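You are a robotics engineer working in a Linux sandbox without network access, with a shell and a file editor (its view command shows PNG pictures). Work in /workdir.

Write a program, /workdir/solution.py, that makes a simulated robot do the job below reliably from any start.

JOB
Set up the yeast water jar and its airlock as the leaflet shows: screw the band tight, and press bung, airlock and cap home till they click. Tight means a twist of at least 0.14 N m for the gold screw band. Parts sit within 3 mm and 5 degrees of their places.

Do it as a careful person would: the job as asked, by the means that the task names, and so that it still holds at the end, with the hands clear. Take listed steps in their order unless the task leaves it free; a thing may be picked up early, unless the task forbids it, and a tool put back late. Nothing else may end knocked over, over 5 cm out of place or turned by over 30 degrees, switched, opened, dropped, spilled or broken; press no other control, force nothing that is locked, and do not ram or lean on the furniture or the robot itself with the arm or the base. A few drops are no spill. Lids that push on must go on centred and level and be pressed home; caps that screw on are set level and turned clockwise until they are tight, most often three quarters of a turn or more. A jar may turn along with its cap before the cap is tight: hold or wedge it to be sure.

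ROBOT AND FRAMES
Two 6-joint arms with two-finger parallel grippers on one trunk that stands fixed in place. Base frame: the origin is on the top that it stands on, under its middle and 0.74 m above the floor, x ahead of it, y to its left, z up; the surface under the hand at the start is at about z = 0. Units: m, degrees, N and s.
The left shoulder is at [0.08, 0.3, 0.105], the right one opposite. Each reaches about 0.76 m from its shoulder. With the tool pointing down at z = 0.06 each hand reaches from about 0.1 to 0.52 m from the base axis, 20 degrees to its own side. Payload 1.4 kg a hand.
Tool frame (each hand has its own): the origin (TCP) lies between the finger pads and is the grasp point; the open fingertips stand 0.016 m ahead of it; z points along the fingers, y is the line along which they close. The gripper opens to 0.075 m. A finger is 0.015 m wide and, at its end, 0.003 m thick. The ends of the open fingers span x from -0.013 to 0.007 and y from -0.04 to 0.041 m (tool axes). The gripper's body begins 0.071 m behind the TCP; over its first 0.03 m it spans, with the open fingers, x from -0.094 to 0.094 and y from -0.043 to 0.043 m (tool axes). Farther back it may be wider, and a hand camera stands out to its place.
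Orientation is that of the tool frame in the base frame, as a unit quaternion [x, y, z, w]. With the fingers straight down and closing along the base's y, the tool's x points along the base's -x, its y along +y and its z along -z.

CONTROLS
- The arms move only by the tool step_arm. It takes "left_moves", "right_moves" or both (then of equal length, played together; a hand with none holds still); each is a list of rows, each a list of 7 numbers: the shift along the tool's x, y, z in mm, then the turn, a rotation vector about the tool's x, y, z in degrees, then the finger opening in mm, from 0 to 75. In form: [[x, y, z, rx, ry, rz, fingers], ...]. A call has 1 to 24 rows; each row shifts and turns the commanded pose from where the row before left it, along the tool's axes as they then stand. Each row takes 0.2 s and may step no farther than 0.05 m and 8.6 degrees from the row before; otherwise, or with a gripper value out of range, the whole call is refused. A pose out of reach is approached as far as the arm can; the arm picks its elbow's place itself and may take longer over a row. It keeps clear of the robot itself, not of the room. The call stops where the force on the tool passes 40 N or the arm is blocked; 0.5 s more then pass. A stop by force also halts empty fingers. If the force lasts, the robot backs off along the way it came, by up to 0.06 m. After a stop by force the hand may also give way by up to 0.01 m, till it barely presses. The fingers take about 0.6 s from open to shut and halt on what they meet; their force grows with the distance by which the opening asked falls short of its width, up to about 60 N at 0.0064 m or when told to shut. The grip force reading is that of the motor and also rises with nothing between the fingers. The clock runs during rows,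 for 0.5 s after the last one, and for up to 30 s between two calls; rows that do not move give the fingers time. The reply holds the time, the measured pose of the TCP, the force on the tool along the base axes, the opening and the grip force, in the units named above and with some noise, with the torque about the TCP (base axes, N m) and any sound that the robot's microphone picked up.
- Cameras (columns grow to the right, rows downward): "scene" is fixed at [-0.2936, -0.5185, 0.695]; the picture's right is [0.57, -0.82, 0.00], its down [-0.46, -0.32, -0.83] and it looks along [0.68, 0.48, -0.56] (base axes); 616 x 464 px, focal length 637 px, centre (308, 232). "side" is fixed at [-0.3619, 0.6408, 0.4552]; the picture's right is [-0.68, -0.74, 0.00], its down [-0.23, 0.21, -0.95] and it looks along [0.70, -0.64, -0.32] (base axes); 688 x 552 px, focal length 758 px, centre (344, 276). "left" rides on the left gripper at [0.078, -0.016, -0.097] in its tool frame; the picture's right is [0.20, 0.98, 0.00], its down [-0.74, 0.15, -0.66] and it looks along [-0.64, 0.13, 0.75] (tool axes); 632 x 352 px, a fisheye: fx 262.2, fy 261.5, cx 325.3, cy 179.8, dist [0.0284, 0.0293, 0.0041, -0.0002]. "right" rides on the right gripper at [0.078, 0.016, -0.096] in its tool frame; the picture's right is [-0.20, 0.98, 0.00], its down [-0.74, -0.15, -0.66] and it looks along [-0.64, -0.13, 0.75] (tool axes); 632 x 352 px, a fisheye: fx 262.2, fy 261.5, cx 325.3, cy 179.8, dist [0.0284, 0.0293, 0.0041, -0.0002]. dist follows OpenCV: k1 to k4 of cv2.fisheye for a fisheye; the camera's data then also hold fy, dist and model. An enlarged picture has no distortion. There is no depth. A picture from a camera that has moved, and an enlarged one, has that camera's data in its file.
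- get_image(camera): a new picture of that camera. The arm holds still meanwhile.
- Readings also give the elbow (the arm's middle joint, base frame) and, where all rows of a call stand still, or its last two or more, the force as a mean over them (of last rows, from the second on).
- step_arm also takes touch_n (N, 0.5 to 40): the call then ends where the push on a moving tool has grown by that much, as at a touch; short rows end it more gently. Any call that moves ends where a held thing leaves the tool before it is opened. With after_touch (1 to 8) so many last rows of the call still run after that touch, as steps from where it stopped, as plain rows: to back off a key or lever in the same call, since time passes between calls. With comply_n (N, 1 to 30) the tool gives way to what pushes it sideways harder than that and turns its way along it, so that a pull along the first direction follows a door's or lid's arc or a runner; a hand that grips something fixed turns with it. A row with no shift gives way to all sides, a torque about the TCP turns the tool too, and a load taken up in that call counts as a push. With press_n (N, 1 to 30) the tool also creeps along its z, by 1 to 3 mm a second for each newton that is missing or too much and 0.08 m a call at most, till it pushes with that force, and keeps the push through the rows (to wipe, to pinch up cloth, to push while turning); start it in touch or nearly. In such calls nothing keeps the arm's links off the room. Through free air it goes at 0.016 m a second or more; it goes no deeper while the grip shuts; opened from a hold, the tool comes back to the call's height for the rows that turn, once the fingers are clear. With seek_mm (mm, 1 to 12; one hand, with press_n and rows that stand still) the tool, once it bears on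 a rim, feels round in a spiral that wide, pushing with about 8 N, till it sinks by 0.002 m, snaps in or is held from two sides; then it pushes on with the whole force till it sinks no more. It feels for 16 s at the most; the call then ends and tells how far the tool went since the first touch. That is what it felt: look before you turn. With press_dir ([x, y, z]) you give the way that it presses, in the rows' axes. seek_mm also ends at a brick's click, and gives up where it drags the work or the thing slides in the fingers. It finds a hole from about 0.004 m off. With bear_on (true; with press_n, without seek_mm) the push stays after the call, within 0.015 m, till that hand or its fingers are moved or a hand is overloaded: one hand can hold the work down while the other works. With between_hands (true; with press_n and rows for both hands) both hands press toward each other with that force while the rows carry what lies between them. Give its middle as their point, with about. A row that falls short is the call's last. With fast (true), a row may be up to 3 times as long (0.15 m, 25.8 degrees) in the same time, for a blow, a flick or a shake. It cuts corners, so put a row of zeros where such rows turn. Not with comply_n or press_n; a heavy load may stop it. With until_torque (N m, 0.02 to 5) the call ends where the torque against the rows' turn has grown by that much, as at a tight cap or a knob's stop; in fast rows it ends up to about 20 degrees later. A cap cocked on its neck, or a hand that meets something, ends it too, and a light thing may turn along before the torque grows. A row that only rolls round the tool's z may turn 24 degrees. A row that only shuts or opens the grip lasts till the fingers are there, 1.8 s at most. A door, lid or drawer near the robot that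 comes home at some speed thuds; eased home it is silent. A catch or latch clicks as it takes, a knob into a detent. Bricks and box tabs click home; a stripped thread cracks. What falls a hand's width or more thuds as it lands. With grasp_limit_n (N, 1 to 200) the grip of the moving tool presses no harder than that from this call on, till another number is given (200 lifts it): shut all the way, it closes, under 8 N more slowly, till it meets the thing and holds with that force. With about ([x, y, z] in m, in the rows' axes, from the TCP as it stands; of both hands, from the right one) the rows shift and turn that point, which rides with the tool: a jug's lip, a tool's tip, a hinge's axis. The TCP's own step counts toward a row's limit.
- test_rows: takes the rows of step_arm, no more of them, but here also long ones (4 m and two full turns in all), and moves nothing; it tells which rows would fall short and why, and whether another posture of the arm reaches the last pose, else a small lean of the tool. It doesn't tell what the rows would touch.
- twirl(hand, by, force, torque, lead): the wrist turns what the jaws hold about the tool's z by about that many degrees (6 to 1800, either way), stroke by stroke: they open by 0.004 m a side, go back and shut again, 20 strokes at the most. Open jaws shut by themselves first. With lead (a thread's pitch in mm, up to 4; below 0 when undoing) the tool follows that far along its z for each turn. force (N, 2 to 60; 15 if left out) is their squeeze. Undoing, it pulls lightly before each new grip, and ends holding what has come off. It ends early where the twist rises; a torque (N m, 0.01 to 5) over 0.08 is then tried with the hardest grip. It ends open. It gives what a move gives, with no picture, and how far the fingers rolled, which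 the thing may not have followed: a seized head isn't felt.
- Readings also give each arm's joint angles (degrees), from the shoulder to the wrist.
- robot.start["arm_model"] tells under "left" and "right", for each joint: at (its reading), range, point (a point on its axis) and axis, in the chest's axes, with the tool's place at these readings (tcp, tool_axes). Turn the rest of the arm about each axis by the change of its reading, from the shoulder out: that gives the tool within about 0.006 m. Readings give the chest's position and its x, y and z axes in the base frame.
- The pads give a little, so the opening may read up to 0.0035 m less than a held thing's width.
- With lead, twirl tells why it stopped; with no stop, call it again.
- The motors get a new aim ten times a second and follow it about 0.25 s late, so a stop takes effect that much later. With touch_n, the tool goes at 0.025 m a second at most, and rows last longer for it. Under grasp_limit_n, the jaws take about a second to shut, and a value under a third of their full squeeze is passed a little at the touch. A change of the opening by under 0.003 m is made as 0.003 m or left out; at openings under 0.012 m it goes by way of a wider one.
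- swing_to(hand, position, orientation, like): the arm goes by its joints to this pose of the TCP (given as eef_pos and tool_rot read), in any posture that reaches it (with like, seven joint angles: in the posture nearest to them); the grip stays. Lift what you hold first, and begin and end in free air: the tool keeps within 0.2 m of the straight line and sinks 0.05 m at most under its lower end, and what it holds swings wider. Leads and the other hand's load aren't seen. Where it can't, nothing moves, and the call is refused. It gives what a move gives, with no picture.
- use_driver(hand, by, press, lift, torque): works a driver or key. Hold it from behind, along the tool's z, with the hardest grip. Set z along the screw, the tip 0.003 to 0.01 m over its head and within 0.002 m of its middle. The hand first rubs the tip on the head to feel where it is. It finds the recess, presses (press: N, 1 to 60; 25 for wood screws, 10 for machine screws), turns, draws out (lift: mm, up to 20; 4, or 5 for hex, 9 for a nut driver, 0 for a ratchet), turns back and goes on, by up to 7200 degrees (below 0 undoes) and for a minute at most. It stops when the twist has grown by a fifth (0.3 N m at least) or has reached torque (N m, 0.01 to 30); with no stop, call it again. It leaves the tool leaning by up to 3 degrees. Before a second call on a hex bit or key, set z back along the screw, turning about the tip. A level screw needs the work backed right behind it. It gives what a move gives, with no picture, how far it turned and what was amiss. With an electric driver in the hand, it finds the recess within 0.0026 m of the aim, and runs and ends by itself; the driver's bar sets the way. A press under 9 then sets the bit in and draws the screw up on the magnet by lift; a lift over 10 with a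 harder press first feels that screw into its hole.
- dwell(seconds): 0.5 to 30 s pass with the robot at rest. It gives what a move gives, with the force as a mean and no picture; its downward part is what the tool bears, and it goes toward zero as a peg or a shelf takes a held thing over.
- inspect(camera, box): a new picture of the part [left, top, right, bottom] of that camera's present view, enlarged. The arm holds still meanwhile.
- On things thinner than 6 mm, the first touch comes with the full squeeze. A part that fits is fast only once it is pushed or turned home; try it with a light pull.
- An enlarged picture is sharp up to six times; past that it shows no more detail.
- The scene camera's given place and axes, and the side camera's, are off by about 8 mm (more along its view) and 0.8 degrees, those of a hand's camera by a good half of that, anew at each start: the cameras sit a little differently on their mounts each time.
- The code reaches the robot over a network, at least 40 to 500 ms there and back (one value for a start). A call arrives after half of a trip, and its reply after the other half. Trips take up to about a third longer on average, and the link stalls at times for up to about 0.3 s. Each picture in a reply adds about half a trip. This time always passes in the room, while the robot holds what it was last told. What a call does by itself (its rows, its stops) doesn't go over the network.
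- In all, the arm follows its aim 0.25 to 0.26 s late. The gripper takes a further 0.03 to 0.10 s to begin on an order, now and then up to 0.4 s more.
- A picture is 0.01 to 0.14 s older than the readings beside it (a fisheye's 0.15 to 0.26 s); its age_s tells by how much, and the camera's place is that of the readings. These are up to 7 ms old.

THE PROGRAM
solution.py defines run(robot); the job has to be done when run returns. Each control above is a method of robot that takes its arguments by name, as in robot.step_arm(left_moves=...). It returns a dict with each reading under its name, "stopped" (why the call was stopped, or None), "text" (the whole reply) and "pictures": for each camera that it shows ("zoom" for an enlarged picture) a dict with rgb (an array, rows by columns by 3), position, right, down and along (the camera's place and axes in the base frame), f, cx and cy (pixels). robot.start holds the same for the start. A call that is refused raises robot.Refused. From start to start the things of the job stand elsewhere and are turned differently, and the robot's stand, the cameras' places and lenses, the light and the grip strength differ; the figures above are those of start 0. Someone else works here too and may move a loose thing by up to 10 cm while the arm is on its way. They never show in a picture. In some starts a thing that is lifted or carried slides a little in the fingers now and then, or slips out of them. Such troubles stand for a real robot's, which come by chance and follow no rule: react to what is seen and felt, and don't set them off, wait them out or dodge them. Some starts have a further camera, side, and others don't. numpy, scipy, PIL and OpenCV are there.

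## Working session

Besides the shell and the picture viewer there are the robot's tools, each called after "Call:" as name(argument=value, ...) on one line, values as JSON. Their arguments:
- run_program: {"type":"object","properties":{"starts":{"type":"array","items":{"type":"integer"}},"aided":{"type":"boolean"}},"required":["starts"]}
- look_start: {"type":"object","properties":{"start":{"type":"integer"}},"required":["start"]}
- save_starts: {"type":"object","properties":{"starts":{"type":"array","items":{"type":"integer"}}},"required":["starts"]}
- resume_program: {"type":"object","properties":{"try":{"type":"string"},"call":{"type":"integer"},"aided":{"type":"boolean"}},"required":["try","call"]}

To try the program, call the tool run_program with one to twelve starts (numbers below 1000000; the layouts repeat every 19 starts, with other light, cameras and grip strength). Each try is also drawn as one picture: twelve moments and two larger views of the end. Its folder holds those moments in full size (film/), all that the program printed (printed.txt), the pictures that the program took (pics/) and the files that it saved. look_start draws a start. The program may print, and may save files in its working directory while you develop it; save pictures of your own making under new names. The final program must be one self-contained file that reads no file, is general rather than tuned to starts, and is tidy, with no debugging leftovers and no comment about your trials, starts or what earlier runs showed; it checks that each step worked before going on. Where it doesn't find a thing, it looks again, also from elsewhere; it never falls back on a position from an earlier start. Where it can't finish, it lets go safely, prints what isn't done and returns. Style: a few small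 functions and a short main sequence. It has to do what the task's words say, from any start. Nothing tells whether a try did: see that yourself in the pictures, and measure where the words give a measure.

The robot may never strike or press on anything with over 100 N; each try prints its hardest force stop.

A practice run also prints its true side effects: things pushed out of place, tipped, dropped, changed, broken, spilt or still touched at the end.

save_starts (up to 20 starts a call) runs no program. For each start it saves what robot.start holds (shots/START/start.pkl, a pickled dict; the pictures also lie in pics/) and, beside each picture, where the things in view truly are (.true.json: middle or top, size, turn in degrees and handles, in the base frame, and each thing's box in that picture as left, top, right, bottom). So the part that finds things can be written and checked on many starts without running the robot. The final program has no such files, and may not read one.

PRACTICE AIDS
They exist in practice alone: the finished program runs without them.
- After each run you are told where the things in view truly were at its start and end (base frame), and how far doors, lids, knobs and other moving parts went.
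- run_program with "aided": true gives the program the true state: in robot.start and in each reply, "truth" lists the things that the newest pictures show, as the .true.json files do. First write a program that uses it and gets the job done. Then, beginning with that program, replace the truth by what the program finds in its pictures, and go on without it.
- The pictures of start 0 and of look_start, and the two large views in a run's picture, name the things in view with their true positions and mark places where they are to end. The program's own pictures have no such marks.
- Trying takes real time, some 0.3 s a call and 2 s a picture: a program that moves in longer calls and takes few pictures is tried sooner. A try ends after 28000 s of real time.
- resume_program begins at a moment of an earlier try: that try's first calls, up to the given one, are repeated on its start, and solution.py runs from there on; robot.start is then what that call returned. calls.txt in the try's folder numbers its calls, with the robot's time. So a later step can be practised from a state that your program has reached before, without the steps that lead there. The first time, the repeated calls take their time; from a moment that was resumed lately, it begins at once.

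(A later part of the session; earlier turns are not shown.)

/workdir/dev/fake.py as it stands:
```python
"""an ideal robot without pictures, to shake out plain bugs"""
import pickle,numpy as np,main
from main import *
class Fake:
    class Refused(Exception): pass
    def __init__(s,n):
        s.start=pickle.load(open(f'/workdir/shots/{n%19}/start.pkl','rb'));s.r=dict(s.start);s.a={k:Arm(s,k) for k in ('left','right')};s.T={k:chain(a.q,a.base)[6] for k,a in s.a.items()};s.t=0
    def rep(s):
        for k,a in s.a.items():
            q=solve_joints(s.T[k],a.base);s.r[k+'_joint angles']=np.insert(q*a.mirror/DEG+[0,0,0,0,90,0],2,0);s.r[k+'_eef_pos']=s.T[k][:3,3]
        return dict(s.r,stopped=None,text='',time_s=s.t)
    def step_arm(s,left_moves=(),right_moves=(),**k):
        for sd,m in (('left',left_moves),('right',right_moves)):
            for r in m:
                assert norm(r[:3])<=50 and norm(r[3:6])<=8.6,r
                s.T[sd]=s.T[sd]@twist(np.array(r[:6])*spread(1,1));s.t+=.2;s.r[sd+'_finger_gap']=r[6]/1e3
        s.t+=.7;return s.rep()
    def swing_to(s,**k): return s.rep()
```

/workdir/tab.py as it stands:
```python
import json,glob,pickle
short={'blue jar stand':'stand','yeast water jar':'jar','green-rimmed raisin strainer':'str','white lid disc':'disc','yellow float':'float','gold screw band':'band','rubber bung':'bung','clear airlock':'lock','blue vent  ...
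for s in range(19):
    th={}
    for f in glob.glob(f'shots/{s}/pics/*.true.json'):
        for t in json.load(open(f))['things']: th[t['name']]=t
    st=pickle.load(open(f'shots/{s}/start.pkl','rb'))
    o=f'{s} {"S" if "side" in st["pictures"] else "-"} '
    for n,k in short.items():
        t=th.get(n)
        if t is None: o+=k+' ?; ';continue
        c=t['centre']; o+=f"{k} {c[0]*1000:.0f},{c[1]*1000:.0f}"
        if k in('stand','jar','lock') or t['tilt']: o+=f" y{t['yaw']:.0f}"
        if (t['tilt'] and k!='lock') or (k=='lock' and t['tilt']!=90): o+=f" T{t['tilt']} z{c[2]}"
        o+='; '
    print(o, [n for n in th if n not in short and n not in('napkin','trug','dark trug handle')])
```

```bash
cd /workdir; cat src/g_place.py src/h_main.py; cat dev/ed.py dev/lg.sh dev/sl.py dev/rec.py dev/t5.py
```

```text
# ---------------------------------------------------------------- putting on

PITCH, TWIST_STEP = 4 * MM, 4 * DEG
TIGHT = 0.25        # N m above the running twist; 0.14 is asked


def watch(cell, arm, step):
    """Brings the other arm's camera to where it sees the joint from the side."""
    watcher, point = cell.other(arm), step.over_base(step.entry)[:3, 3]
    own = heading((arm.tool() @ arm.eye())[:3, 3] - point)
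    for farthest, highest in [(0.3, 35), (0.42, 55)]:
        q, eyes = cell.viewpoints(watcher, point, (0.17, farthest), (8, highest), 60000)
        cost = 3 * np.abs(np.cos(heading(eyes - point) - own)) + norm(eyes - point, axis=1) / 0.15 + 0.3 * strain(q)
        with suppress(Blocked):
            return cell.travel_to_any(watcher, q[np.argsort(cost)])
    raise Blocked(f'the {watcher.side} camera cannot get a view of the {step.base.name}')


def gauge(cell, arm, step):
    """Both cameras' views of the joint, each set right by the things that stand there."""
    below, above = min(step.entry, 75 * MM), min(step.part.height, 60 * MM)
    point, size = step.over_base(step.entry + (above - below) / 2)[:3, 3], 0.13 if below > 30 * MM else 0.1
    stack, hidden, views = cell.stack[-3:], [*cell.stack, step.part], []
    for looker in (arm, cell.other(arm)):
        view = looker.look(point, size)
        shifts = sideways(view, point, 7 * MM, 0.4 * MM)
        shift = shifts[sum(edge_votes(view, thing, shifts, 2, hidden, cell.hands())[0] for thing in stack).argmax()]
        view.pose = shifted(view.pose, -shift)
        share = fit([view], stack, {view: spread(1.5, 0.3)}, hidden, cell.hands(), (6, 4, 3, 2))
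        note(' gauge', looker.side, -shift / MM, share)
        views.append(view)
    return views, stack


def refine(cell, step, views, stack):
    """Fits the part, the things under it and the views all together."""
    free = {step.part: spread(3, 3), **{view: spread(1, 0.2) for view in views}, **{thing: spread(0.2, 0.2) for thing in stack}}
    shares = fit(views, [step.part, *stack], free, cell.stack, cell.hands(), (3, 2, 2))
    note(' refine', shares, 'on base', untwist(inv(step.base.pose) @ step.part.pose) / spread(1, 1))
    SHOW(views, [step.part, *stack], cell)
    if max(share / thing.least for share, thing in zip(shares[1:], stack)) < 1.1:
        raise Trouble(f'the {step.base.name} is not where it was')
    if shares[0] < 0.9 * step.part.least:
        raise Trouble(f'the {step.part.name} is not seen over the {step.base.name}')
    return shares[0]


def measure(cell, arm, step, rough):
    """Finds where the held part is over its base; rough allows for its having slid in the fingers."""
    part = step.part
    part.pose, part.squash[1] = arm.tool() @ arm.grip, min(1, (arm.gap + 1.5 * MM) / step.width)
    views, stack = gauge(cell, arm, step)
    tool, near = views[0].pose @ inv(arm.eye()), np.arange(-1.5, 1.6, 0.5)
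    share = locate(views, part, [part.pose], grid(near, near, near) * MM, 2, spread(3, 3), cell.stack, cell.hands())
    if rough or share < 0.85 * step.share:
        pivot, far, first = tool @ pose(p=step.pad), np.arange(-9, 9.1, 0.6), (share, part.pose)
        poses = pivot @ pose(turn(1, np.arange(-12, 13, 3) * DEG)) @ inv(pivot) @ tool @ arm.grip
        share = locate(views, part, poses, grid(far, near[1::2], far) * MM @ tool[:3, :3].T, 2, spread(3, 3), cell.stack, cell.hands(), 3)
        note(' rough', first[0], share)
        share, part.pose = max(first, (share, part.pose), key=lambda entry: entry[0])
    refine(cell, step, views, stack)
    note(' measure', untwist(inv(arm.tool() @ arm.grip) @ part.pose) / spread(1, 1), arm.gap / MM)
    arm.grip, step.share = inv(arm.tool()) @ part.pose, share


def aligned(arm, step, height):
    """The held part's pose on its base's axis at this height, with its spin changed as little as may be."""
    spin = heading((inv(step.base.pose) @ arm.tool() @ arm.grip)[:3, 0])
    return step.over_base(height, spin - wrap(spin, np.pi / 2) if step.part.core else spin)


def foot_height(arm, step):
    return (inv(step.base.pose) @ arm.tool() @ arm.grip)[2, 3]


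def centre(cell, arm, step, height, joints):
    """Nudges these joints and measures by turns until the part needs no more."""
    for count in range(4):
        if arm.settle(aligned(arm, step, height), arm.grip, 0.4 * MM, joints) and count:
            break
        measure(cell, arm, step, False)


def hover(cell, arm, step):
    """Holds the part just over its base, so that a dip of the shoulder alone takes it in."""
    measure(cell, arm, step, True)
    for height in (9 * MM, 4 * MM):
        arm.settle(aligned(arm, step, step.entry + height), arm.grip, height / 3)
    centre(cell, arm, step, step.entry, np.arange(6) != 1)


def dip(arm, step):
    swing = arm.correction(aligned(arm, step, step.entry - 5 * MM), arm.grip)[0][1]
    start = arm.q + arm.load(arm.q)
    arm.play(start + (arm.trail[1, 1] + np.linspace(0, swing, 6))[:, None] * (np.arange(6) == 1))
    note('dip', (inv(step.base.pose) @ arm.tool() @ arm.grip)[:3, 3] / MM, step.entry / MM, arm.force)


def bearing(arm, step, goal, force):
    """The aim that takes the held part to the goal and pushes it down with this force."""
    q = arm.joints(goal @ inv(arm.grip))
    return q + arm.lead(q - arm.q) + arm.load(q) + arm.yielding(q, -force * UP, arm.grip[:3, 3])


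def bear(arm, step, height, force):
    arm.play(arm.glide(arm.aim, bearing(arm, step, aligned(arm, step, height), force), 0.15))
    now = inv(aligned(arm, step, 0)) @ arm.tool() @ arm.grip
    note('bear', force, height / MM, untwist(now) / spread(1, 1), arm.force, arm.gap / MM, arm.overreach(arm.q, arm.aim) / MM, arm.snapped)


def enter(cell, arm, step):
    """Lowers the part into its base; where it bears on the rim, lifts it and aims anew."""
    for attempt in range(3):
        hover(cell, arm, step)
        dip(arm, step)
        for force in (0, 2):
            bear(arm, step, step.release, force)
            if foot_height(arm, step) < step.entry - 2.5 * MM:
                return
        arm.play(arm.glide(arm.aim, arm.q + arm.load(arm.q), 0.3))
        arm.go(arm.joints(shifted(arm.tool(), 12 * MM * UP)), 0.3)
    raise Trouble(f'the {step.part.name} does not go into the {step.base.name}')


def put_on(cell, arm, step):
    carry(cell, arm, step, step.over_base(step.release, step.spins), step.entry - step.release + 15 * MM, step.push)
    step.brought = True
    watch(cell, arm, step)
    enter(cell, arm, step)
    if step.part is cell.float:
        centre(cell, arm, step, step.release, 1)


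def press(arm, step):
    """Pushes harder and harder, as far as the arm can in this posture. Returns whether the part is home."""
    bear(arm, step, step.seat, 2)
    arm.jaws(0, 40)
    most = 0.135 if arm.tool()[2, 2] < -0.7 else 0.1
    for force in np.arange(3.5, 31, 1.5):
        aim = bearing(arm, step, aligned(arm, step, step.seat), force)
        if arm.snapped or room(aim) < 0 or arm.overreach(arm.q, aim) > most or arm.send([(arm.aim + aim) / 2, aim]):
            break
        note('press', force, untwist(inv(aligned(arm, step, 0)) @ arm.tool() @ arm.grip) / spread(1, 1), arm.force, arm.gap / MM, arm.overreach(arm.q, arm.aim) / MM, arm.snapped)
    return arm.snapped or force > 26


def arc(cell, arm, step, way):
    """The held part's spins, in small turns one way round from here, as far as the arm can follow."""
    now = inv(step.base.pose) @ arm.tool() @ arm.grip
    spins = heading(now[:3, 0]) + way * TWIST_STEP * np.arange(50)
    q = arm.joints(step.over_base(now[2, 3], spins) @ inv(arm.grip))
    able = (room(q) > 4 * DEG) & (cell.clearance(arm, q, 75 * MM, cell.stack) > 5 * MM)
    return spins[:max(np.argmin([*able, False]), 2)]


def screw(cell, arm, step):
    """Turns the held part clockwise, stroke by stroke. Returns whether the twist rose well above the running twist."""
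    twists, start = [], foot_height(arm, step)
    height = lambda: max(start - len(twists) * TWIST_STEP * PITCH / (2 * np.pi), step.seat)
    cell.park(cell.other(arm))
    while len(twists) < 300:
        for spin in arc(cell, arm, step, -1)[1:]:
            arm.play([bearing(arm, step, step.over_base(height(), spin), 3)])
            twists.append(arm.torque[2])
            if twists[-1] > np.clip(np.median(twists), 0.05, 0.2) + TIGHT:
                note('twists', len(twists), (np.array(twists) * 100).astype(int), foot_height(arm, step) / MM)
                return True
        arm.relax()
        arm.jaws(75 * MM)
        back = step.over_base(height(), arc(cell, arm, step, 1))
        note('stroke', len(twists), len(back), foot_height(arm, step) / MM, height() / MM)
        q = arm.joints(back @ inv(arm.grip))
        arm.play(q + arm.lead(3 * np.gradient(q, axis=0)))
        arm.settle(back[-1], arm.grip, 0.9 * MM)
        arm.jaws(0, step.squeeze)
    return False


def check(cell, arm, step):
    """Measures how the part sits on its base. Returns the share of its outline that is seen."""
    part = step.part
    seat = part.pose = step.over_base(step.seat, heading((inv(step.base.pose) @ part.pose)[:3, 0]))
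    views, stack = gauge(cell, arm, step)
    shifts = grid(*[np.arange(-3, 3.1, 0.75)] * 2, np.arange(-3, 14, 0.5)) * MM
    locate(views, part, [seat], shifts, 2, spread(2, 2), cell.stack, cell.hands())
    share = refine(cell, step, views, stack)
    note('check', part.name, np.array(step.misplacement()) / [MM, MM, DEG], step.fast, step.done())
    return share


def SHOW(*a):
    pass


# ---------------------------------------------------------------- the job

def work(cell, step):
    """Brings the part to its seat and fastens it; one that has entered already is only fastened."""
    again = step.entered() and (step.push or step.screwed)
    hold = step.from_above() if again else step
    arm = take_again(cell, hold) if again else pick(cell, step)
    arm.snapped = False
    if not again:
        put_on(cell, arm, step)
    if step.push:
        step.fast = press(arm, hold)
    if step.screwed:
        step.fast = screw(cell, arm, hold)
    let_go(arm, hold)
    if again or step.screwed:
        watch(cell, arm, step)
    check(cell, arm, step)


def free_hands(cell, step):
    """Leaves the part on its base or on the board, and parks both arms."""
    for arm in cell.arms:
        if arm.held:
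            arm.relax()
            arm.jaws(0, step.squeeze)
            step.part.pose = arm.tool() @ arm.grip
            if not holds(arm, step):
                arm.held = None
            elif not step.entered():
                lift(arm)
                cell.park(cell.other(arm))
                set_aside(cell, arm, step)
                step.brought = False
        if arm.at_part:
            let_go(arm, step)
    for arm in cell.arms:
        with suppress(Blocked):
            cell.park(arm)


def look_on_base(cell, step):
    """Whether the part is seen on its base."""
    was, point = step.part.pose, step.over_base(step.entry)[:3, 3]
    step.part.pose = step.over_base(step.seat, 0)
    with suppress(Trouble):
        arm = min(cell.arms, key=lambda arm: norm(arm.base[:3, 3] - point))
        aim_camera(cell, arm, point, 0, (15, 45))
        watch(cell, arm, step)
        if check(cell, arm, step) > 1.25 * step.part.least:
            return True
    step.part.pose = was
    return False


def recover(cell, step, thorough):
    """Frees the hands and finds out where things are now."""
    at_stack = step.brought
    free_hands(cell, step)
    for arm in cell.arms:
        arm.synchronise()
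    if at_stack or thorough:
        find_stack(cell)
    if thorough:
        for thing in cell.loose():
            if thing is not step.part:
                with suppress(Trouble):
                    find(cell, thing)
    if not (step.brought and look_on_base(cell, step)):
        step.brought = False
        find(cell, step.part)


def assemble(cell, step):
    """Works at the step until the part is seen to sit right. Returns whether it does."""
    troubles, troubled = 0, step.part.pose is None
    for attempt in range(7):
        try:
            if troubled:
                recover(cell, step, troubles > 1)
            troubled = cell.searching = False
            if not step.done():
                work(cell, step)
            if step.done():
                return True
        except cell.troubles as trouble:
            print(f'{step.part.name}: {trouble}')
            note('TROUBLE', step.part.name, trouble)
            troubles, troubled = troubles + 1, True
    return False


def run(robot):
    cell = Cell(robot)
    steps = make_steps(cell)
    try:
        rise(cell)
        survey(cell)
        while steps and assemble(cell, steps[0]):
            cell.stack.append(steps.pop(0).part)
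    except cell.troubles as trouble:
        print(trouble)
    with suppress(*cell.troubles):
        free_hands(cell, steps[0] if steps else None)
    print('Not done: ' + ', '.join(step.part.name for step in steps) if steps else 'Done.')
def sub(f,a,b):
    f='/workdir/src/'+f;s=open(f).read(); assert s.count(a)==1,(f,a,s.count(a)); open(f,'w').write(s.replace(a,b))
def between(f,a,b,new):
    f='/workdir/src/'+f;s=open(f).read(); i=s.index(a); j=s.index(b,i) if b else len(s); open(f,'w').write(s[:i]+new+s[j:])
#!/bin/bash
# lg.sh start from to
f=$(ls -d /workdir/runs/*$1 | tail -1)/log.txt
awk -v a="$2" -v b="$3" '$0~"CHECKPOINT "a{p=1} b!=""&&$0~"CHECKPOINT "b{p=0} p' $f | grep -v -E "^  File|^    |^$|${4:-^ gauge|^press}" | sed -z 's/\n  -> show/ s/g' | sed 's/  */ /g' | cut -c1-170
import pickle,sys,glob,numpy as np
sys.path.insert(0,'/workdir/dev')
from main import *
np.set_printoptions(linewidth=200,suppress=True,precision=1)
S=pickle.load(open(sorted(glob.glob(f'/workdir/runs/*{sys.argv[1]}/sent.pkl'))[-1],'rb'))
for s in S:
    t=float(s['text'].split()[1])
    if float(sys.argv[2])<t<float(sys.argv[3]) and (len(sys.argv)<5 or s['side'][0]==sys.argv[4]):
        gap=[l for l in s['text'].splitlines() if l.startswith(s['side']+'_finger_gap')][0].split()[1]
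        base=pose(p=[.06,.3 if s['side']=='left' else -.3,.105]);print(t,s['side'][0],*s['by'][1:],len(s['aims']),(chain(s['q'],base)[6][:3,3]*1e3).round().astype(int),s['q']/DEG,(s['aims'][-1]-s['q'])/DEG,s['force'].round().astype(int),gap,s['stop'] or '',*[l for l in s['text'].splitlines() if l.startswith('heard')])
"""development: records every picture"""
import pickle,main,numpy as np
np.set_printoptions(linewidth=200,suppress=True,precision=2)
REC=[];TAG=['']
_look=main.Arm.look
def look(self,*a):
    v=_look(self,*a)
    p=dict(rgb=v.rgb,f=v.f[0],fy=v.f[1],cx=v.centre[0],cy=v.centre[1])
    if v.fisheye: p.update(model='fisheye',dist=np.array(v.fisheye[:4][::-1]))
    REC.append(dict(tag=TAG[0],side=self.side,pic=p,q=v.q,slack=v.slack,gap=v.gap,pose=v.pose.copy(),errors=self.errors.copy(),t=self.reply['time_s']));v.n=len(REC)-1
    return v
main.Arm.look=look
def dump(robot,cell,**k): pickle.dump(dict(start=robot.start,rec=REC,errors=[a.errors for a in cell.arms],poses={n:t.pose for n,t in cell.things.items()},**k),open('rec.pkl','wb'))
def load(d):
    D=pickle.load(open(d+'/rec.pkl','rb'))
    class R: start=D['start'];Refused=KeyError
    cell=main.Cell(R)
    for a,e in zip(cell.arms,D['errors']): a.errors=e
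    for n,T in D['poses'].items(): cell.things[n].pose=T
    V=[]
    for r in D['rec']:
        a=cell.arms[r['side']=='right'];a.q,a.slack,a.gap=r['q'],r['slack'],r['gap']
        v=main.View(r['pic'],a.tool()@a.eye(),a);v.tag=r['tag'];v.r=r;V.append(v)
    return cell,V,D
def draw(v,things,others=(),hands=(),scale=1,spacing=6):
    import cv2
    im=cv2.resize(v.rgb,None,fx=scale,fy=scale,interpolation=cv2.INTER_CUBIC).copy()
    for t in things:
        P,_=main.visible_outline(v,t,[*things,*others],hands,spacing)
        for p in (v.project(main.apply(t.pose,P))*scale).astype(int): im[p[1],p[0]]=(0,255,255)
    return im
import os
SHOWN=[0]
def SHOW(views,things,cell):
    from mont import mont
    mont([draw(v,[t for t in things if t.pose is not None],cell.stack,cell.hands()) for v in views],'show%02d.jpg'%SHOWN[0],cols=len(views),w=632,h=632);print('  -> show%02d'%SHOWN[0]);SHOWN[0]+=1
main.SHOW=SHOW
class Counting:
    """counts the calls, for checkpoints"""
    def __init__(s,r): s.r=r;s.start=r.start;s.n=0;s.Refused=r.Refused;s.last=r.start
    def __getattr__(s,k):
        def f(**a):
            s.n+=1;o=getattr(s.r,k)(**a)
            if 'left_eef_pos' in o: s.last=o
            return o
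        return f
def checkpoint(cell,name,**k):
    rb=cell.arms[0].robot;cell.arms[0].relax()
    keep=[(a.robot,a.reply) for a in cell.arms]
    for a in cell.arms: a.robot=None;a.reply={'time_s':a.reply['time_s']}
    os.makedirs('/workdir/cp',exist_ok=True)
    d=dict(cell.__dict__,views=[],troubles=None)
    pickle.dump((d,k,rb.n),open('/workdir/cp/%s_%.2f.pkl'%(os.getcwd().split('start')[-1],rb.last['time_s']),'wb'))
    for a,(r,p) in zip(cell.arms,keep): a.robot,a.reply=r,p
    print('CHECKPOINT',name,'call',rb.n,'t',rb.last['time_s'])
def restore(rb):
    import glob
    fs=glob.glob('/workdir/cp/%s_*.pkl'%os.getcwd().split('start')[-1].split('_')[0]);t=rb.start['time_s']
    f=min(fs,key=lambda f:abs(float(f.split('_')[-1][:-4])-t));print('restore',f,t)
    d,k,rb.n=pickle.load(open(f,'rb'));cell=main.Cell.__new__(main.Cell);cell.__dict__.update(d)
    for a in cell.arms: a.robot=rb;a.read(rb.start)
    cell.troubles=(main.Trouble,ValueError,rb.Refused)
    return cell,k
SENT=[]
_send=main.Arm.send
def send(self,aims,**k):
    q0,a0=self.q.copy(),self.aim.copy();r=_send(self,aims,**k)
    SENT.append(dict(side=self.side,q0=q0,a0=a0,aims=np.array(aims),q=self.q.copy(),load=self.load(self.q),held=self.held and self.held.name,by=[sys._getframe(i).f_code.co_name for i in (1,2,3)],stop=r,force=self.force,text=self.reply['text']))
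    return r
import sys,atexit
main.Arm.send=send
def dump_sent(): pickle.dump(SENT,open('sent.pkl','wb'))
from t4 import *
main.locate=lambda *a,**k:1
main.measure=main.centre=main.dip=lambda *a,**k:1
def check(cell,arm,step): step.part.pose=step.over_base(step.seat);return 1
main.check=check
def press(arm,step):
    o=arm.overreach(arm.q,bearing(arm,step,aligned(arm,step,step.seat),21));print('ov%d'%(o*1e3),end='|');return o<(.135 if arm.tool()[2,2]<-.7 else .1)
main.press=press
main.sideways=lambda *a:0
Arm.look=lambda *a:None
Arm.settle=lambda s,goal,frame,*a,**k:s.go(s.joints(goal@inv(frame)))
_j=Arm.jaws
W=[0]
def jaws(s,o,f=0): _j(s,o or W[0],f)
Arm.jaws=jaws
main.FRICTION*=0
def note(*a):
    if a[0]=='plan' and (a[1] in('airlock','cap') or a[2]>8): print(a[1][:3],'%.0f'%a[2],*([a[3][0]+'%d'%round(a[5]),'o%d h%d a%d'%(a[4],a[6],a[7])*(a[1]=='airlock')] if len(a)>3 else []),end='|')
main.note=note
def screw(cell,arm,step): cell.park(cell.other(arm));return True
main.screw=screw
main.find=main.find_stack=lambda *a:0
for n in map(int,sys.argv[1:]) if sys.argv[1:] else range(19):
    cell=Cell(Fake(n));L=tr.layout(n);rise(cell);t=time.time();truth(cell,L,L);print(n,end=': ');cell.troubles=(Trouble,)
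    for step in make_steps(cell):
        W[0]=step.width;step.part.weight=0
        if not assemble(cell,step): print('FAIL',step.part.name)
        step.part.pose=step.over_base(step.seat);cell.stack.append(step.part)
    free_hands(cell,None)
    print(round(time.time()-t),int(cell.arms[0].robot.t),flush=True)
```

```bash
cd /workdir; ls runs | tail -14; bash dev/lg.sh 142 band bung | head -90
```

```text
026_start115
026_start119
027_start134
027_start135
027_start136
027_start137
027_start138
027_start139
027_start140
027_start142
027_start144
027_start147
027_start150
027_start151
CHECKPOINT band call 372 t 633.4
plan band 5.59 left 73.0 35.0 8.0 0
pregrasp 0.7 [-0. 1.41 0.68 -0.13 0.17 0.02] [ -1.49 -2.17 121.02 25.31 -1.09 -2.07] s23
gripped 55.9 [-0.21 0.29 -0.08 -0.45 0.08 0.03]
TROUBLE band the band cannot be set there as it is held
spot band [232.76 -41.13] [0.66 0.18 0.23]
plan band 5.51 left 73.0 30.0 8.0 0
pregrasp 0.67 [-2.31 -1.03 -1.88 -0.4 -0.04 -0. ] [-62.78 1.73 112.49 35.7 -1.06 -3.65] s24
gripped 56.0 [ 0.43 0.41 -0.05 -0.65 -0.1 0.1 ]
TROUBLE band the band cannot be set there as it is held
spot stand [295.42 116.59] [0.77]
stand moved [-0.42 0.65 0. -0. -0. -0.12]
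spot rest [355.25 -48.58] [0.9]
spot cap [ 441.1 -150.26] [0.77 0.26 0.38]
spot float [ 239.67 -210.8 ] [0.75 0.32 0.43]
spot bung [186.16 83.49] [0.65 0.38 0.29]
spot airlock [ 320.61 -242.8 ] [0.12 0.37 0.11]
spot airlock [ 322. -238.] [0.18 0.47 0.15]
spot band [232.76 -41.13] [0.67 0.27 0.28]
plan band 5.52 left 73.0 30.0 8.0 0
pregrasp 0.7 [-1.52 -0.77 -1.87 0.19 0.26 0.02] [-62.57 0.08 114.98 33.55 -0.76 -3.35] s25
gripped 55.9 [ 0.52 -0.06 -0.47 -0.27 -0.41 0.12]
TROUBLE band the band cannot be set there as it is held
spot stand [295.42 116.59] [0.73]
stand moved [-0.01 -0.26 0. -0. -0. -0.08]
spot rest [354.05 -46.87] [0.86]
spot cap [ 442.03 -150.76] [0.75 0.26 0.41]
spot float [ 240.96 -209.7 ] [0.82 0.37 0.44]
spot bung [185.88 84.74] [0.62 0.48 0.31]
spot airlock [ 321.17 -242.3 ] [0.14 0.46 0.13]
spot band [232.76 -41.13] [0.64 0.21 0.29]
plan band 5.53 left 73.0 30.0 8.0 0
pregrasp 0.69 [-3.74 -1.37 -1.98 0.01 0.01 -0.01] [-63.12 0.43 115.08 33.61 -0.6 -3.12] s26
gripped 55.9 [-0.16 -0.08 0.02 -0.7 0.15 0.21]
TROUBLE band the band cannot be set there as it is held
spot stand [295.42 116.59] [0.8]
stand moved [-1.01 -0. -0. -0. -0. -0.22]
spot rest [354.02 -47.89] [0.85]
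spot cap [ 441.81 -150.55] [0.85 0.35 0.4 ]
spot float [ 240.49 -210.78] [0.78 0.36 0.43]
spot bung [185.6 82.53] [0.62 0.42 0.39]
spot airlock [ 320.12 -237.83] [0.17 0.38 0.14]
spot airlock [ 318. -238.] [0.15 0.42 0.13]
spot band [232.76 -41.13] [0.75 0.22 0.28]
plan band 5.52 left 73.0 30.0 8.0 0
pregrasp 0.7 [-0.94 -1.25 -2.27 -0.01 0.53 -0.01] [-62.91 0.38 115.86 34.02 -1.19 -2.73] s27
gripped 55.9 [-0.02 -0.02 -0.12 -0.79 0.18 0.16]
TROUBLE band the band cannot be set there as it is held
spot stand [295.42 116.59] [0.77]
stand moved [-1.04 0.58 -0. 0. -0. -0.17]
spot rest [353.28 -47.03] [0.79]
spot cap [ 441.48 -150.02] [0.73 0.25 0.39]
spot float [ 240.85 -210.94] [0.77 0.39 0.48]
spot bung [186.43 85.14] [0.62 0.44 0.35]
spot airlock [ 319.77 -241.95] [0.17 0.49 0.13]
spot band [232.76 -41.13] [0.64 0.28 0.29]
plan band 5.51 left 73.0 30.0 8.0 0
pregrasp 0.67 [-2.12 -1.6 -2.06 0.11 0.03 -0.01] [-62.48 0.43 114.4 34.3 -0.62 -3.27] s28
gripped 55.7 [ 0.23 -0.13 -0.35 -0.92 0.13 0.28]
TROUBLE band the band cannot be set there as it is held
spot stand [295.42 116.59] [0.81]
stand moved [ 0.58 0.28 0. 0. -0. -0.22]
spot rest [354.24 -48.53] [0.84]
spot cap [ 441.19 -150.57] [0.78 0.22 0.38]
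spot float [ 241.24 -208.59] [0.85 0.44 0.51]
spot bung [188.4 83.88] [0.61 0.48 0.31]
spot airlock [ 319.47 -240.82] [0.15 0.4 0.13]
spot airlock [ 322. -234.] [0.12 0.51 0.11]
spot band [232.76 -41.13] [0.74 0.19 0.26]
plan band 5.53 left 73.0 30.0 8.0 0
pregrasp 0.66 [-1.66 -1.36 -1.83 0. 0.47 0.01] [-61.9 -0.07 115.46 33.72 -0.56 -2.56] s29
gripped 55.7 [-0.23 0.32 0.05 0.18 0.03 -0.09]
TROUBLE band the band cannot be set there as it is held
cpu 235 t 1544.2
```

```bash
cd /workdir; cat dev/t4.py; cat dev/tr.py; python3 tab.py | head -30
```

```text
import sys,time;sys.path.insert(0,'/workdir/dev');sys.path.insert(0,'/workdir')
import main
from main import *
from fake import *
import tr
def truth(cell,L,names):
    for n in names:
        t=L[n];th=cell.things[n];R=turn(2,t['yaw']*DEG+(np.pi/2 if n=='board' else 0))@turn(1,-t['tilt']*DEG)
        th.pose=pose(R,np.array(t['centre'])-R@th.middle)
def note(*a):
    if a[0]=='plan': print('%s %.1f%s %d %d|'%(a[1][:4],a[2],a[3][0],a[4]-0,a[5]+.5*np.sign(a[5])),end=' ')
main.note=note
if __name__=='__main__':
  for n in range(19):
    cell=Cell(Fake(n));L=tr.layout(n);rise(cell);t=time.time();truth(cell,L,L);cell.surveyed=True;print(n,end=': ')
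    for step in make_steps(cell):
        try: plan_grasp(cell,step)
        except Trouble as e: print('FAIL',step.part.name,end='| ')
        step.part.pose=step.over_base(step.seat)
    print(round(time.time()-t,1))
import json,glob,numpy as np
NAMES=dict(stand='blue jar stand',jar='yeast water jar',strainer='green-rimmed raisin strainer',disc='white lid disc',band='gold screw band',bung='rubber bung',airlock='clear airlock',float='yellow float',cap='blue vent cap',rest='airlock rest',board='airlock board')
def layout(s):
    th={}
    for f in glob.glob(f'/workdir/shots/{s%19}/pics/*.true.json'):
        for t in json.load(open(f))['things']: th[t['name']]=t
    return {k:th.get(n) for k,n in NAMES.items()}
0 S stand 335,37 y177; jar 444,188 y178; str 225,233; disc 310,330; float 250,-186; band 385,278; bung 212,76; lock 344,-156 y12; cap 344,-229; rest 410,-95; board 370,70; leaf 645,-170;  []
1 S stand 357,101 y108; jar 490,179 y-169; str 225,218; disc 321,251; float 175,42 y-90 T90 z0.012; band 505,300; bung 229,-94; lock 440,-38 y-11; cap 367,-177; rest 410,-95; board 370,70; leaf 650,-155;  []
2 S stand 437,35 y19; jar 467,388 y8; str 302,61; disc 310,330; float 247,-244; band 505,256; bung 285,-46; lock 502,-164 y-75; cap 374,-171; rest 410,-95; board 370,70; leaf 645,-170;  []
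3 S stand 300,20 y-90; jar 419,350 y46; str 151,224; disc 260,280; float 158,-29; band 424,53; bung 155,70; lock 451,-173 y-15; cap 316,-306; rest 360,-145; board 320,20; leaf 595,-220;  []
4 S stand 329,2 y-70; jar 324,197 y-163; str 163,202; disc 260,280; float 229,-289; band 382,336; bung 223,-211; lock 411,-268 y69; cap 336,-283; rest 360,-145; board 320,20; leaf 595,-220;  []
5 S stand 356,41 y162; jar 495,88 y129; str 218,209; disc 310,330; float 171,25 y88 T90 z0.012; band 492,322; bung 284,172; lock 348,-127 y-99; cap 425,-228; rest 410,-95; board 370,70; leaf 648,-171;  []
6 S stand 418,78 y-121; jar 490,239 y24; str 234,172; disc 310,330; float 225,-39; band 445,389; bung 277,0; lock 411,-196 y-15; cap 464,-254; rest 410,-95; board 370,70; leaf 648,-190;  []
7 S stand 364,12 y-177; jar 502,127 y-21; str 252,116; disc 310,230; float 273,-288; band 388,269; bung 218,-321; lock 504,-125 y103; cap 458,-275; rest 410,-195; board 370,-30; leaf 646,-256;  []
8 S stand 382,215 y94; jar 435,346 y74; str 221,157; disc 328,373; float 228,-67; band 424,477; bung 291,-16; lock 463,103 y82; cap 439,-147; rest 410,5; board 370,170; leaf 645,-70;  []
9 S stand 300,120 y-90; jar 421,103 y110; str 165,178; disc 260,380; float 250,-209; band 454,292; bung 192,87; lock 326,-240 y-142; cap 448,-147; rest 360,-45; board 320,120; leaf 595,-120;  []
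10 S stand 435,81 y38; jar 435,381 y-116; str 237,194; disc 310,330; float 275,134; band 503,260; bung 248,-174; lock 504,-99 y-45; cap 430,-189; rest 410,-95; board 370,70; leaf 645,-170;  []
11 S stand 376,-76 y0; jar 397,283 y120; str 255,-189; disc 310,230; float 232,-123; band 515,-8; bung 218,-73; lock 461,-306 y37; cap 429,-384; rest 410,-195; board 370,-30; leaf 645,-270;  []
12 S stand 390,19 y-135; jar 382,254 y-156; str 166,199; disc 260,280; float 184,8; band 358,340; bung 159,-170; lock 441,-221 y-18; cap 306,-283; rest 360,-145; board 320,20; leaf 595,-220;  []
13 S stand 337,36 y88; jar 506,339 y-14; str 257,265; disc 310,330; float 210,-211; band 373,157; bung 277,134; lock 494,7 y-77; cap 370,-240; rest 410,-95; board 370,70; leaf 645,-170;  []
14 S stand 377,-63 y-93; jar 446,82 y-84; str 209,165; disc 310,230; float 261,-310; band 389,311; bung 260,-142; lock 447,-256 y-173; cap 447,-310; rest 410,-195; board 370,-30; leaf 645,-270;  []
15 S stand 342,13 y-166; jar 477,94 y5; str 229,199; disc 328,168; float 202,-15; band 480,324; bung 272,-103; lock 506,-106 y53; cap 401,-350; rest 410,-145; board 370,20; leaf 645,-220;  ['picket fence', 'slotted drying block']
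16 S stand 460,67 y-89; jar 401,254 y83; str 280,144; disc 310,330; float 176,-15 y-90 T89 z0.012; band 365,434; bung 216,167; lock 411,-280 y-83; cap 366,-189; rest 410,-95; board 370,70; leaf 645,-170;  []
17 S stand 350,170 y-90; jar 471,470 y-135; str 232,233; disc 327,375; float 224,-85; band 477,191; bung 250,-5; lock 377,69 y10 T44 z0.041; cap 469,-139; rest 410,5; board 370,170; leaf 645,-70;  []
18 S stand 284,14 y-135; jar 433,50 y-109; str 162,205; disc 260,280; float 129,14 y95 T89 z0.012; band 383,282; bung 221,-114; lock 435,-280 y-117; cap 301,-244; rest 360,-145; board 320,20; leaf 595,-220;  ['small tower storey']
```

```bash
cd /workdir; bash dev/lg.sh 137 bung airlock "^press" | head -70
```

```text
CHECKPOINT bung call 796 t 1077.2
plan bung 6.15 right 44.0 25.0 16.5 0
pregrasp 0.67 [ 0.48 -0.33 0.99 0.36 0.94 0.04] [ 43.62 -35.04 136.44 62.02 17.82 54.98] s26
gripped 22.0 [-0.17 0.38 -0.17 -0.27 -0.25 -0.24]
 gauge right [ 1.07 -1.45 -0.15] [0. 0.7 0.71]
 gauge left [-0.24 -0.03 -0.59] [0.57 0.9 0.75]
 rough 0.48 0.49
 refine [0.49 0.69 0.79 0.73] on base [ 1.95 0.71 29.17 -0.65 0.32 96.54] s27
 measure [-1.81 -1.84 1.45 0.31 -0.28 0.06] 27.4
 gauge right [ 2.16 -2.11 0.48] [0. 0.51 0.42]
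 gauge left [-0.29 0.04 -0.98] [0.59 0.36 0.47]
 refine [0.49 0.57 0.79 0.52] on base [ 0.98 0.22 22.5 -3.16 0.69 96.2 ] s28
 measure [ 0.23 -1.33 0.67 -1.11 2.31 0.01] 27.4
 gauge right [ 1.73 -1.95 0.17] [0.83 0.22 0.67]
 gauge left [-0.85 -0.54 -0.59] [0.66 0.34 0.75]
 refine [0.54 0.68 0.85 0.71] on base [ 0.28 -0.26 13.66 -3.71 2.69 96.04] s29
 measure [-1.48 0.09 0.8 0.09 2.74 -0.01] 27.4
 gauge right [ 1.73 -1.94 0.17] [0.25 0.24 0.69]
 gauge left [-1.16 -0.8 -0.59] [0.49 0.2 0.73]
 rough 0.35 0.49
 refine [0.5 0.75 0.73 0.71] on base [ 0.06 -0.33 13.59 -6.3 6.74 96.39] s30
 measure [-2.43 0.09 1.13 0.45 6.59 0.44] 27.4
 gauge right [ 1.09 -1.43 -0.19] [0.94 0.3 0.68]
 gauge left [-1.16 -0.8 -0.59] [0.68 0.28 0.78]
 rough 0.36 0.44
 refine [0.42 0.79 0.75 0.72] on base [ 1.39 9.01 12.95 -11.24 8.88 96.03] s31
 measure [ 0.18 -1.48 10.48 -0.38 10.45 0.05] 27.0
dip [ 3.42 -12.48 88.24] 20.0 [0.8 1.1 0.8]
bear 0 8.0 [ 5.42 -1.93 19.79 -0.24 -2.42 -0.01] [ 1.7 -0.7 2.6] 27.0 11.23 False
bear 2 8.0 [ 6.33 -0.44 16.58 0.01 -2.42 0. ] [ 1.6 -0.9 3.7] 27.0 38.4 False
bear 2 8.0 [ 6.27 -0.5 15.73 -0. -2.29 -0. ] [ 0.6 -0.7 2.9] 27.0 31.32 False
 gauge right [ 1.65 -2.01 -0.19] [0.32 0.3 0.75]
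 gauge left [-0.49 -0.36 -0.2 ] [0.51 0.18 0.76]
 refine [0.19 0.64 0.67 0.75] on base [ 0.55 0.49 6.62 -0.17 -1.12 96.01] s32
TROUBLE bung the bung is not seen over the disc
spot stand [325.43 -6.26] [0.76]
stand moved [-0.44 -0.69 0. 0. -0. -0.09]
 gauge right [ 1.82 -0.11 0.52] [0.91 0.59 0.6 ]
 gauge left [-0.26 -0.55 -0.18] [0.79 0.64 0.56]
 refine [0.24 0.93 0.72 0.64] on base [ 0.38 0.54 6.85 1.13 -0.64 -0.01] s33
spot bung [326.03 -8.38] [0.2 0.37 0.14]
spot bung [398. 86.] [0.27 0.32 0.19]
spot bung [398. 86.] [0.28 0.34 0.21]
spot bung [394. 86.] [0.24 0.31 0.21]
TROUBLE bung the bung cannot be found
spot stand [325.43 -6.26] [0.72]
stand moved [-0.84 -0.48 0. 0. -0. -0.01]
spot rest [ 353.53 -155.62] [0.87]
spot cap [ 327.86 -294.7 ] [0.77 0.23 0.37]
spot float [ 217.98 -295.5 ] [0.82 0.29 0.44]
spot airlock [ 401.15 -281.73] [0.17 0.44 0.18]
spot bung [394. 86.] [0.27 0.4 0.18]
spot bung [398. 86.] [0.23 0.35 0.18]
spot bung [398. 86.] [0.29 0.42 0.24]
TROUBLE bung the bung cannot be found
spot stand [325.43 -6.26] [0.82]
stand moved [-1.23 -0.36 0. 0. -0. 0.05]
spot rest [ 354.19 -154.74] [0.86]
spot cap [ 326.9 -293.67] [0.75 0.31 0.4 ]
spot float [ 219.1 -299.89] [0.81 0.45 0.49]
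spot airlock [ 402.22 -279.89] [0.18 0.45 0.14]
spot bung [398. 86.] [0.24 0.28 0.19]
spot bung [398. 86.] [0.27 0.69 0.19]
plan bung inf
plan bung 5.76 right 44.0 25.0 16.5 0
plan bung inf
plan bung 5.79 right 44.0 25.0 16.5 0
plan bung inf
plan bung 5.93 right 44.0 25.0 16.5 0
plan bung inf
```

```bash
cd /workdir; bash dev/lg.sh 144 float cap "^ gauge" | head -70
```

```text
CHECKPOINT float call 1077 t 1570.4
plan float 4.23 left 40.0 50.0 31.0 0
pregrasp 0.81 [ 0.31 -1.36 -3.31 -0.1 -0.17 -3.25] [-66.04 0.23 125.15 4.5 2.68 1.69] s40
gripped 23.5 [-0.03 -0.31 0.27 0.73 -0.43 -0.03]
 rough 0.71 0.72
 refine [0.71 0.73 0.32 0.38] on base [ 0.94 3.41 84.12 -0.73 1.04 36.18] s41
 measure [ 1.73 -1.06 0.76 -0.35 0.37 -0.25] 23.5
 refine [0.77 0.72 0.44 0.37] on base [ 0.32 -1.56 77.92 -0.51 0.23 36.24] s42
 measure [ 0.05 -1.3 0.38 -0.09 -0.09 0.42] 23.5
 refine [0.8 0.72 0.45 0.38] on base [-0.49 -0.4 77.96 -0.21 0.48 36.96] s43
 measure [ 0.12 0.36 -0.65 0.06 0.11 0.66] 23.5
dip [-0.58 -0.47 78.19] 75.0 [ 0.3 -0.7 1.5]
bear 0 53.0 [ 0.61 0.43 47.88 -0.06 0.75 0. ] [ 2.4 -2.5 1.1] 23.5 10.73 False
 refine [0.71 0.72 0.47 0.44] on base [-0.82 0.79 52.42 0.24 0.36 37.14] s44
 measure [-0.31 0.95 -0.19 0.12 0.07 0.04] 23.5
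 refine [0.74 0.71 0.52 0.42] on base [-0.2 0.24 53.09 -0.06 0.13 37.16] s45
 measure [0.08 0.22 0.02 0.01 0. 0.07] 23.5
 refine [0.7 0.7 0.48 0.36] on base [-0.35 0.3 30.06 -0.06 -0.12 37.22] s46
check float [0.46 4.06 0.14] True False
plan float 10.96 right 40.0 50.0 31.0 0
pregrasp 0.73 [ 2.05 -1.41 0.08 0.27 0.52 0.12] [ 24.54 -11.16 93.94 50.19 -25.73 -27.52] s47
gripped 37.5 [-0.18 0.32 -0.3 -0.76 -0.06 0.13]
TROUBLE float the float is not between the fingers
spot stand [372.9 -78.56] [0.8]
stand moved [-0.17 -0.18 0. -0. 0. -0.4 ]
 refine [0.59 0.71 0.5 0.42] on base [-0.58 0.13 29.96 -0.26 0.1 0.09] s48
check float [0.59 3.96 0.28] True False
plan float 11.36 right 40.0 50.0 31.0 0
pregrasp 0.72 [ 2.08 -0.28 0.37 0.21 0.63 -0.12] [ 21.82 -8.38 90.9 54.21 -30.99 -33.5 ] s49
gripped 37.5 [ 0.55 0.05 0.32 -0.04 -0.3 0.06]
TROUBLE float the float is not between the fingers
spot stand [372.9 -78.56] [0.79]
stand moved [ 0.56 0.11 0. -0. 0. -0.38]
spot rest [ 405.73 -198.43] [0.86]
spot cap [ 421.41 -389.14] [0.79 0.38 0.46]
 refine [0.64 0.69 0.53 0.43] on base [ 0.05 0.72 29.84 -0.25 -0.15 -0.27] s50
check float [0.72 3.84 0.29] True False
plan float 11.16 right 40.0 45.0 31.0 0
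pregrasp 0.75 [ 0.47 -1.14 0.89 0.33 0.07 -0.05] [50.24 0. 78.75 65.79 30.55 33.89] s51
gripped 37.5 [-0.19 0.05 0.38 0.91 0.09 -0.2 ]
TROUBLE float the float is not between the fingers
spot stand [372.9 -78.56] [0.84]
stand moved [-0.18 -0.14 0. -0. 0. -0.4 ]
spot rest [ 404.84 -198.19] [0.85]
spot cap [ 421.68 -388.2 ] [0.78 0.37 0.48]
 refine [0.63 0.73 0.48 0.38] on base [ 0.32 0.76 29.92 0.47 -0.1 0.07] s52
check float [0.83 3.92 0.48] True False
plan float 11.16 left 40.0 50.0 31.0 0
pregrasp 0.72 [-1.52 -1.47 0.26 -0.4 -0.13 0.08] [-58.63 11.56 71.37 50.83 -25.24 -22.66] s53
gripped 37.5 [-0.21 0.51 -0.32 -0.35 0.44 -0.18]
TROUBLE float the float is not between the fingers
spot stand [372.9 -78.56] [0.82]
stand moved [-0. 0.3 0. -0. 0. -0.3]
spot rest [ 405.1 -197.98] [0.86]
spot cap [ 421.64 -389.29] [0.71 0.36 0.43]
 refine [0.62 0.74 0.5 0.34] on base [ 0.62 0.74 30.05 0.35 -0.14 0.01] s54
check float [0.96 4.05 0.38] True False
plan float 10.79 left 40.0 90.0 31.0 0
pregrasp 0.64 [-1.86 -1.19 -2.95 -1.98 1.31 0.01] [-53.83 -12.91 139.49 -37.46 -10.45 -1.86] s55
gripped 36.5 [ 0.23 0.5 -0.18 -0.45 0.02 -0.05]
TROUBLE float the float is not between the fingers
spot stand [372.9 -78.56] [0.8]
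stand moved [ 0.4 -0.13 0. -0. -0. -0.34]
spot rest [ 405.92 -196.96] [0.8]
spot cap [ 422.06 -388.24] [0.74 0.34 0.43]
 refine [0.65 0.71 0.45 0.37] on base [ 0.39 0.69 30.1 0.61 -0.43 -0.01] s56
check float [0.8 4.1 0.75] True False
plan float 11.18 left 40.0 90.0 31.0 0
pregrasp 0.65 [-0.73 -0.79 -2.14 -1.97 0.97 -2.78] [-63.49 -9.7 136.69 -38.22 -32.18 -1.18] s57
gripped 37.2 [ 0.56 -0.06 -0.19 -0.38 0.43 0.17]
```

```bash
cd /workdir; ls runs/027_start144 | grep -v show; cat runs/027_start144/printed.txt | head -20; bash dev/lg.sh 144 airlock float "^ gauge" | head -40; grep -h "check float" runs/027*/log.txt
```

```text
calls.txt
film
film.png
log.txt
main_used.py
pics
printed.txt
rec.pkl
sent.pkl
solution.py
band: the right arm cannot reach that far
float: the float is not between the fingers
float: the float is not between the fingers
float: the float is not between the fingers
float: the float is not between the fingers
float: the float is not between the fingers
float: the float is not between the fingers
Not done: float, cap
CHECKPOINT airlock call 981 t 1425.4
plan airlock 6.41 right 54.0 -55.0 52.0 0
pregrasp 0.53 [-2.18 -1.37 -0.47 -0.33 -1.49 0.16] [-14.76 2.75 112.73 38.79 -27.47 -51.04] s33
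gripped 37.2 [ 0.63 0.53 0.13 -0.2 -0.02 0.01]
 rough 0.39 0.35
 refine [0.39 0.66 0.62 0.45] on base [ -2.85 -1.07 32.6 -0.79 0.38 -125.3 ] s34
 measure [ 0.95 -1.33 -0.75 -0.89 -0.2 0.65] 37.2
 refine [0.38 0.64 0.64 0.51] on base [ -1.35 1.19 24.88 -0.29 1.75 -120.8 ] s35
 measure [-0.5 -0.68 0.19 -0.98 0.27 3.18] 37.2
 refine [0.38 0.59 0.6 0.45] on base [ -0.05 -0.68 21.16 -0.2 -1.61 -123.25] s36
 measure [ 0.5 0.55 -1.33 1.22 -0.96 -2.98] 37.2
 refine [0.45 0.6 0.65 0.47] on base [ -0.41 0.08 20. -0.79 -0.04 -122.55] s37
 measure [-0.19 -0.05 -0.18 -0.01 -0.12 1.4 ] 37.2
 refine [0.45 0.61 0.65 0.41] on base [ 0.23 -0.23 17.87 -1.02 -0.2 -125.13] s38
 measure [ 0.23 -0.1 0.02 0.32 -0.09 -2.24] 37.2
dip [ 0.35 -0.29 17.32] 23.0 [-0.6 -0.1 -0.2]
bear 0 4.0 [-1.92 1.03 4.99 0.34 0.09 -0. ] [ 2.1 -0.7 2.7] 37.2 4.47 False
bear 2 4.0 [-1.72 -0.03 4.07 0.38 0.26 -0. ] [ 0.5 -0.2 3. ] 37.2 13.21 False
press 3.5 [-1.22 -0.94 3.72 -0.02 0.11 0. ] [-1.9 1.1 2.4] 37.0 17.69 False
press 5.0 [-0.52 -0.97 3.15 0.12 -0.18 0. ] [-3. 0.8 1.8] 37.0 22.35 False
press 6.5 [-0.25 -1.04 2.7 0.11 -0.31 0. ] [-1.1 0.5 4.8] 37.0 28.05 False
press 8.0 [-0.03 -0.97 2.34 -0.09 -0.35 -0. ] [-2.7 0.7 5.8] 37.0 34.0 False
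press 9.5 [ 0.1 -0.68 2.36 -0.27 -0.46 -0. ] [-1.3 -0.2 7.6] 37.0 41.4 False
press 11.0 [ 0.09 -0.55 1.96 -0.15 -0.46 -0. ] [ 0.3 -0.9 10.5] 37.0 49.83 False
press 12.5 [ 0.29 -0.58 1.45 -0.17 -0.55 -0. ] [ 0.1 -0.1 11.2] 37.0 55.41 False
press 14.0 [ 0.32 -0.62 1.27 -0.21 -0.57 -0. ] [ 0.7 0.7 12.9] 37.0 61.52 False
press 15.5 [ 0.54 -0.67 0.85 -0.24 -0.68 -0. ] [-0.7 0.4 13.1] 37.0 68.42 False
press 17.0 [ 0.52 -0.59 0.2 -0.35 -0.7 -0. ] [ 0.2 -0.3 14.8] 37.0 74.95 False
press 18.5 [ 0.77 -0.79 -0.23 -0.37 -0.81 -0. ] [ 0.2 0.9 15.3] 37.0 80.61 False
press 20.0 [ 1.04 -1.16 -1.13 -0.48 -0.93 -0. ] [-0.7 1.8 16.5] 37.0 86.52 True
 refine [0.36 0.33 0.64 0.25] on base [ -0.14 1.79 1.74 1.17 -0.67 -123.71] s39
check airlock [ 1.8 -2.26 1.1 ] True True
check float [0.52 0.88 0.66] True True
check float [0.19 1.93 0.54] True True
check float [0.5  1.3  0.26] True True
check float [1.4  2.15 0.5 ] True True
check float [1.09 0.45 0.18] True True
check float [0.11 0.58 0.41] True True
check float [0.46 4.06 0.14] True False
check float [0.59 3.96 0.28] True False
check float [0.72 3.84 0.29] True False
check float [0.83 3.92 0.48] True False
check float [0.96 4.05 0.38] True False
check float [0.8  4.1  0.75] True False
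check float [0.28 0.63 0.17] True True
check float [0.59 0.61 0.34] True True
```

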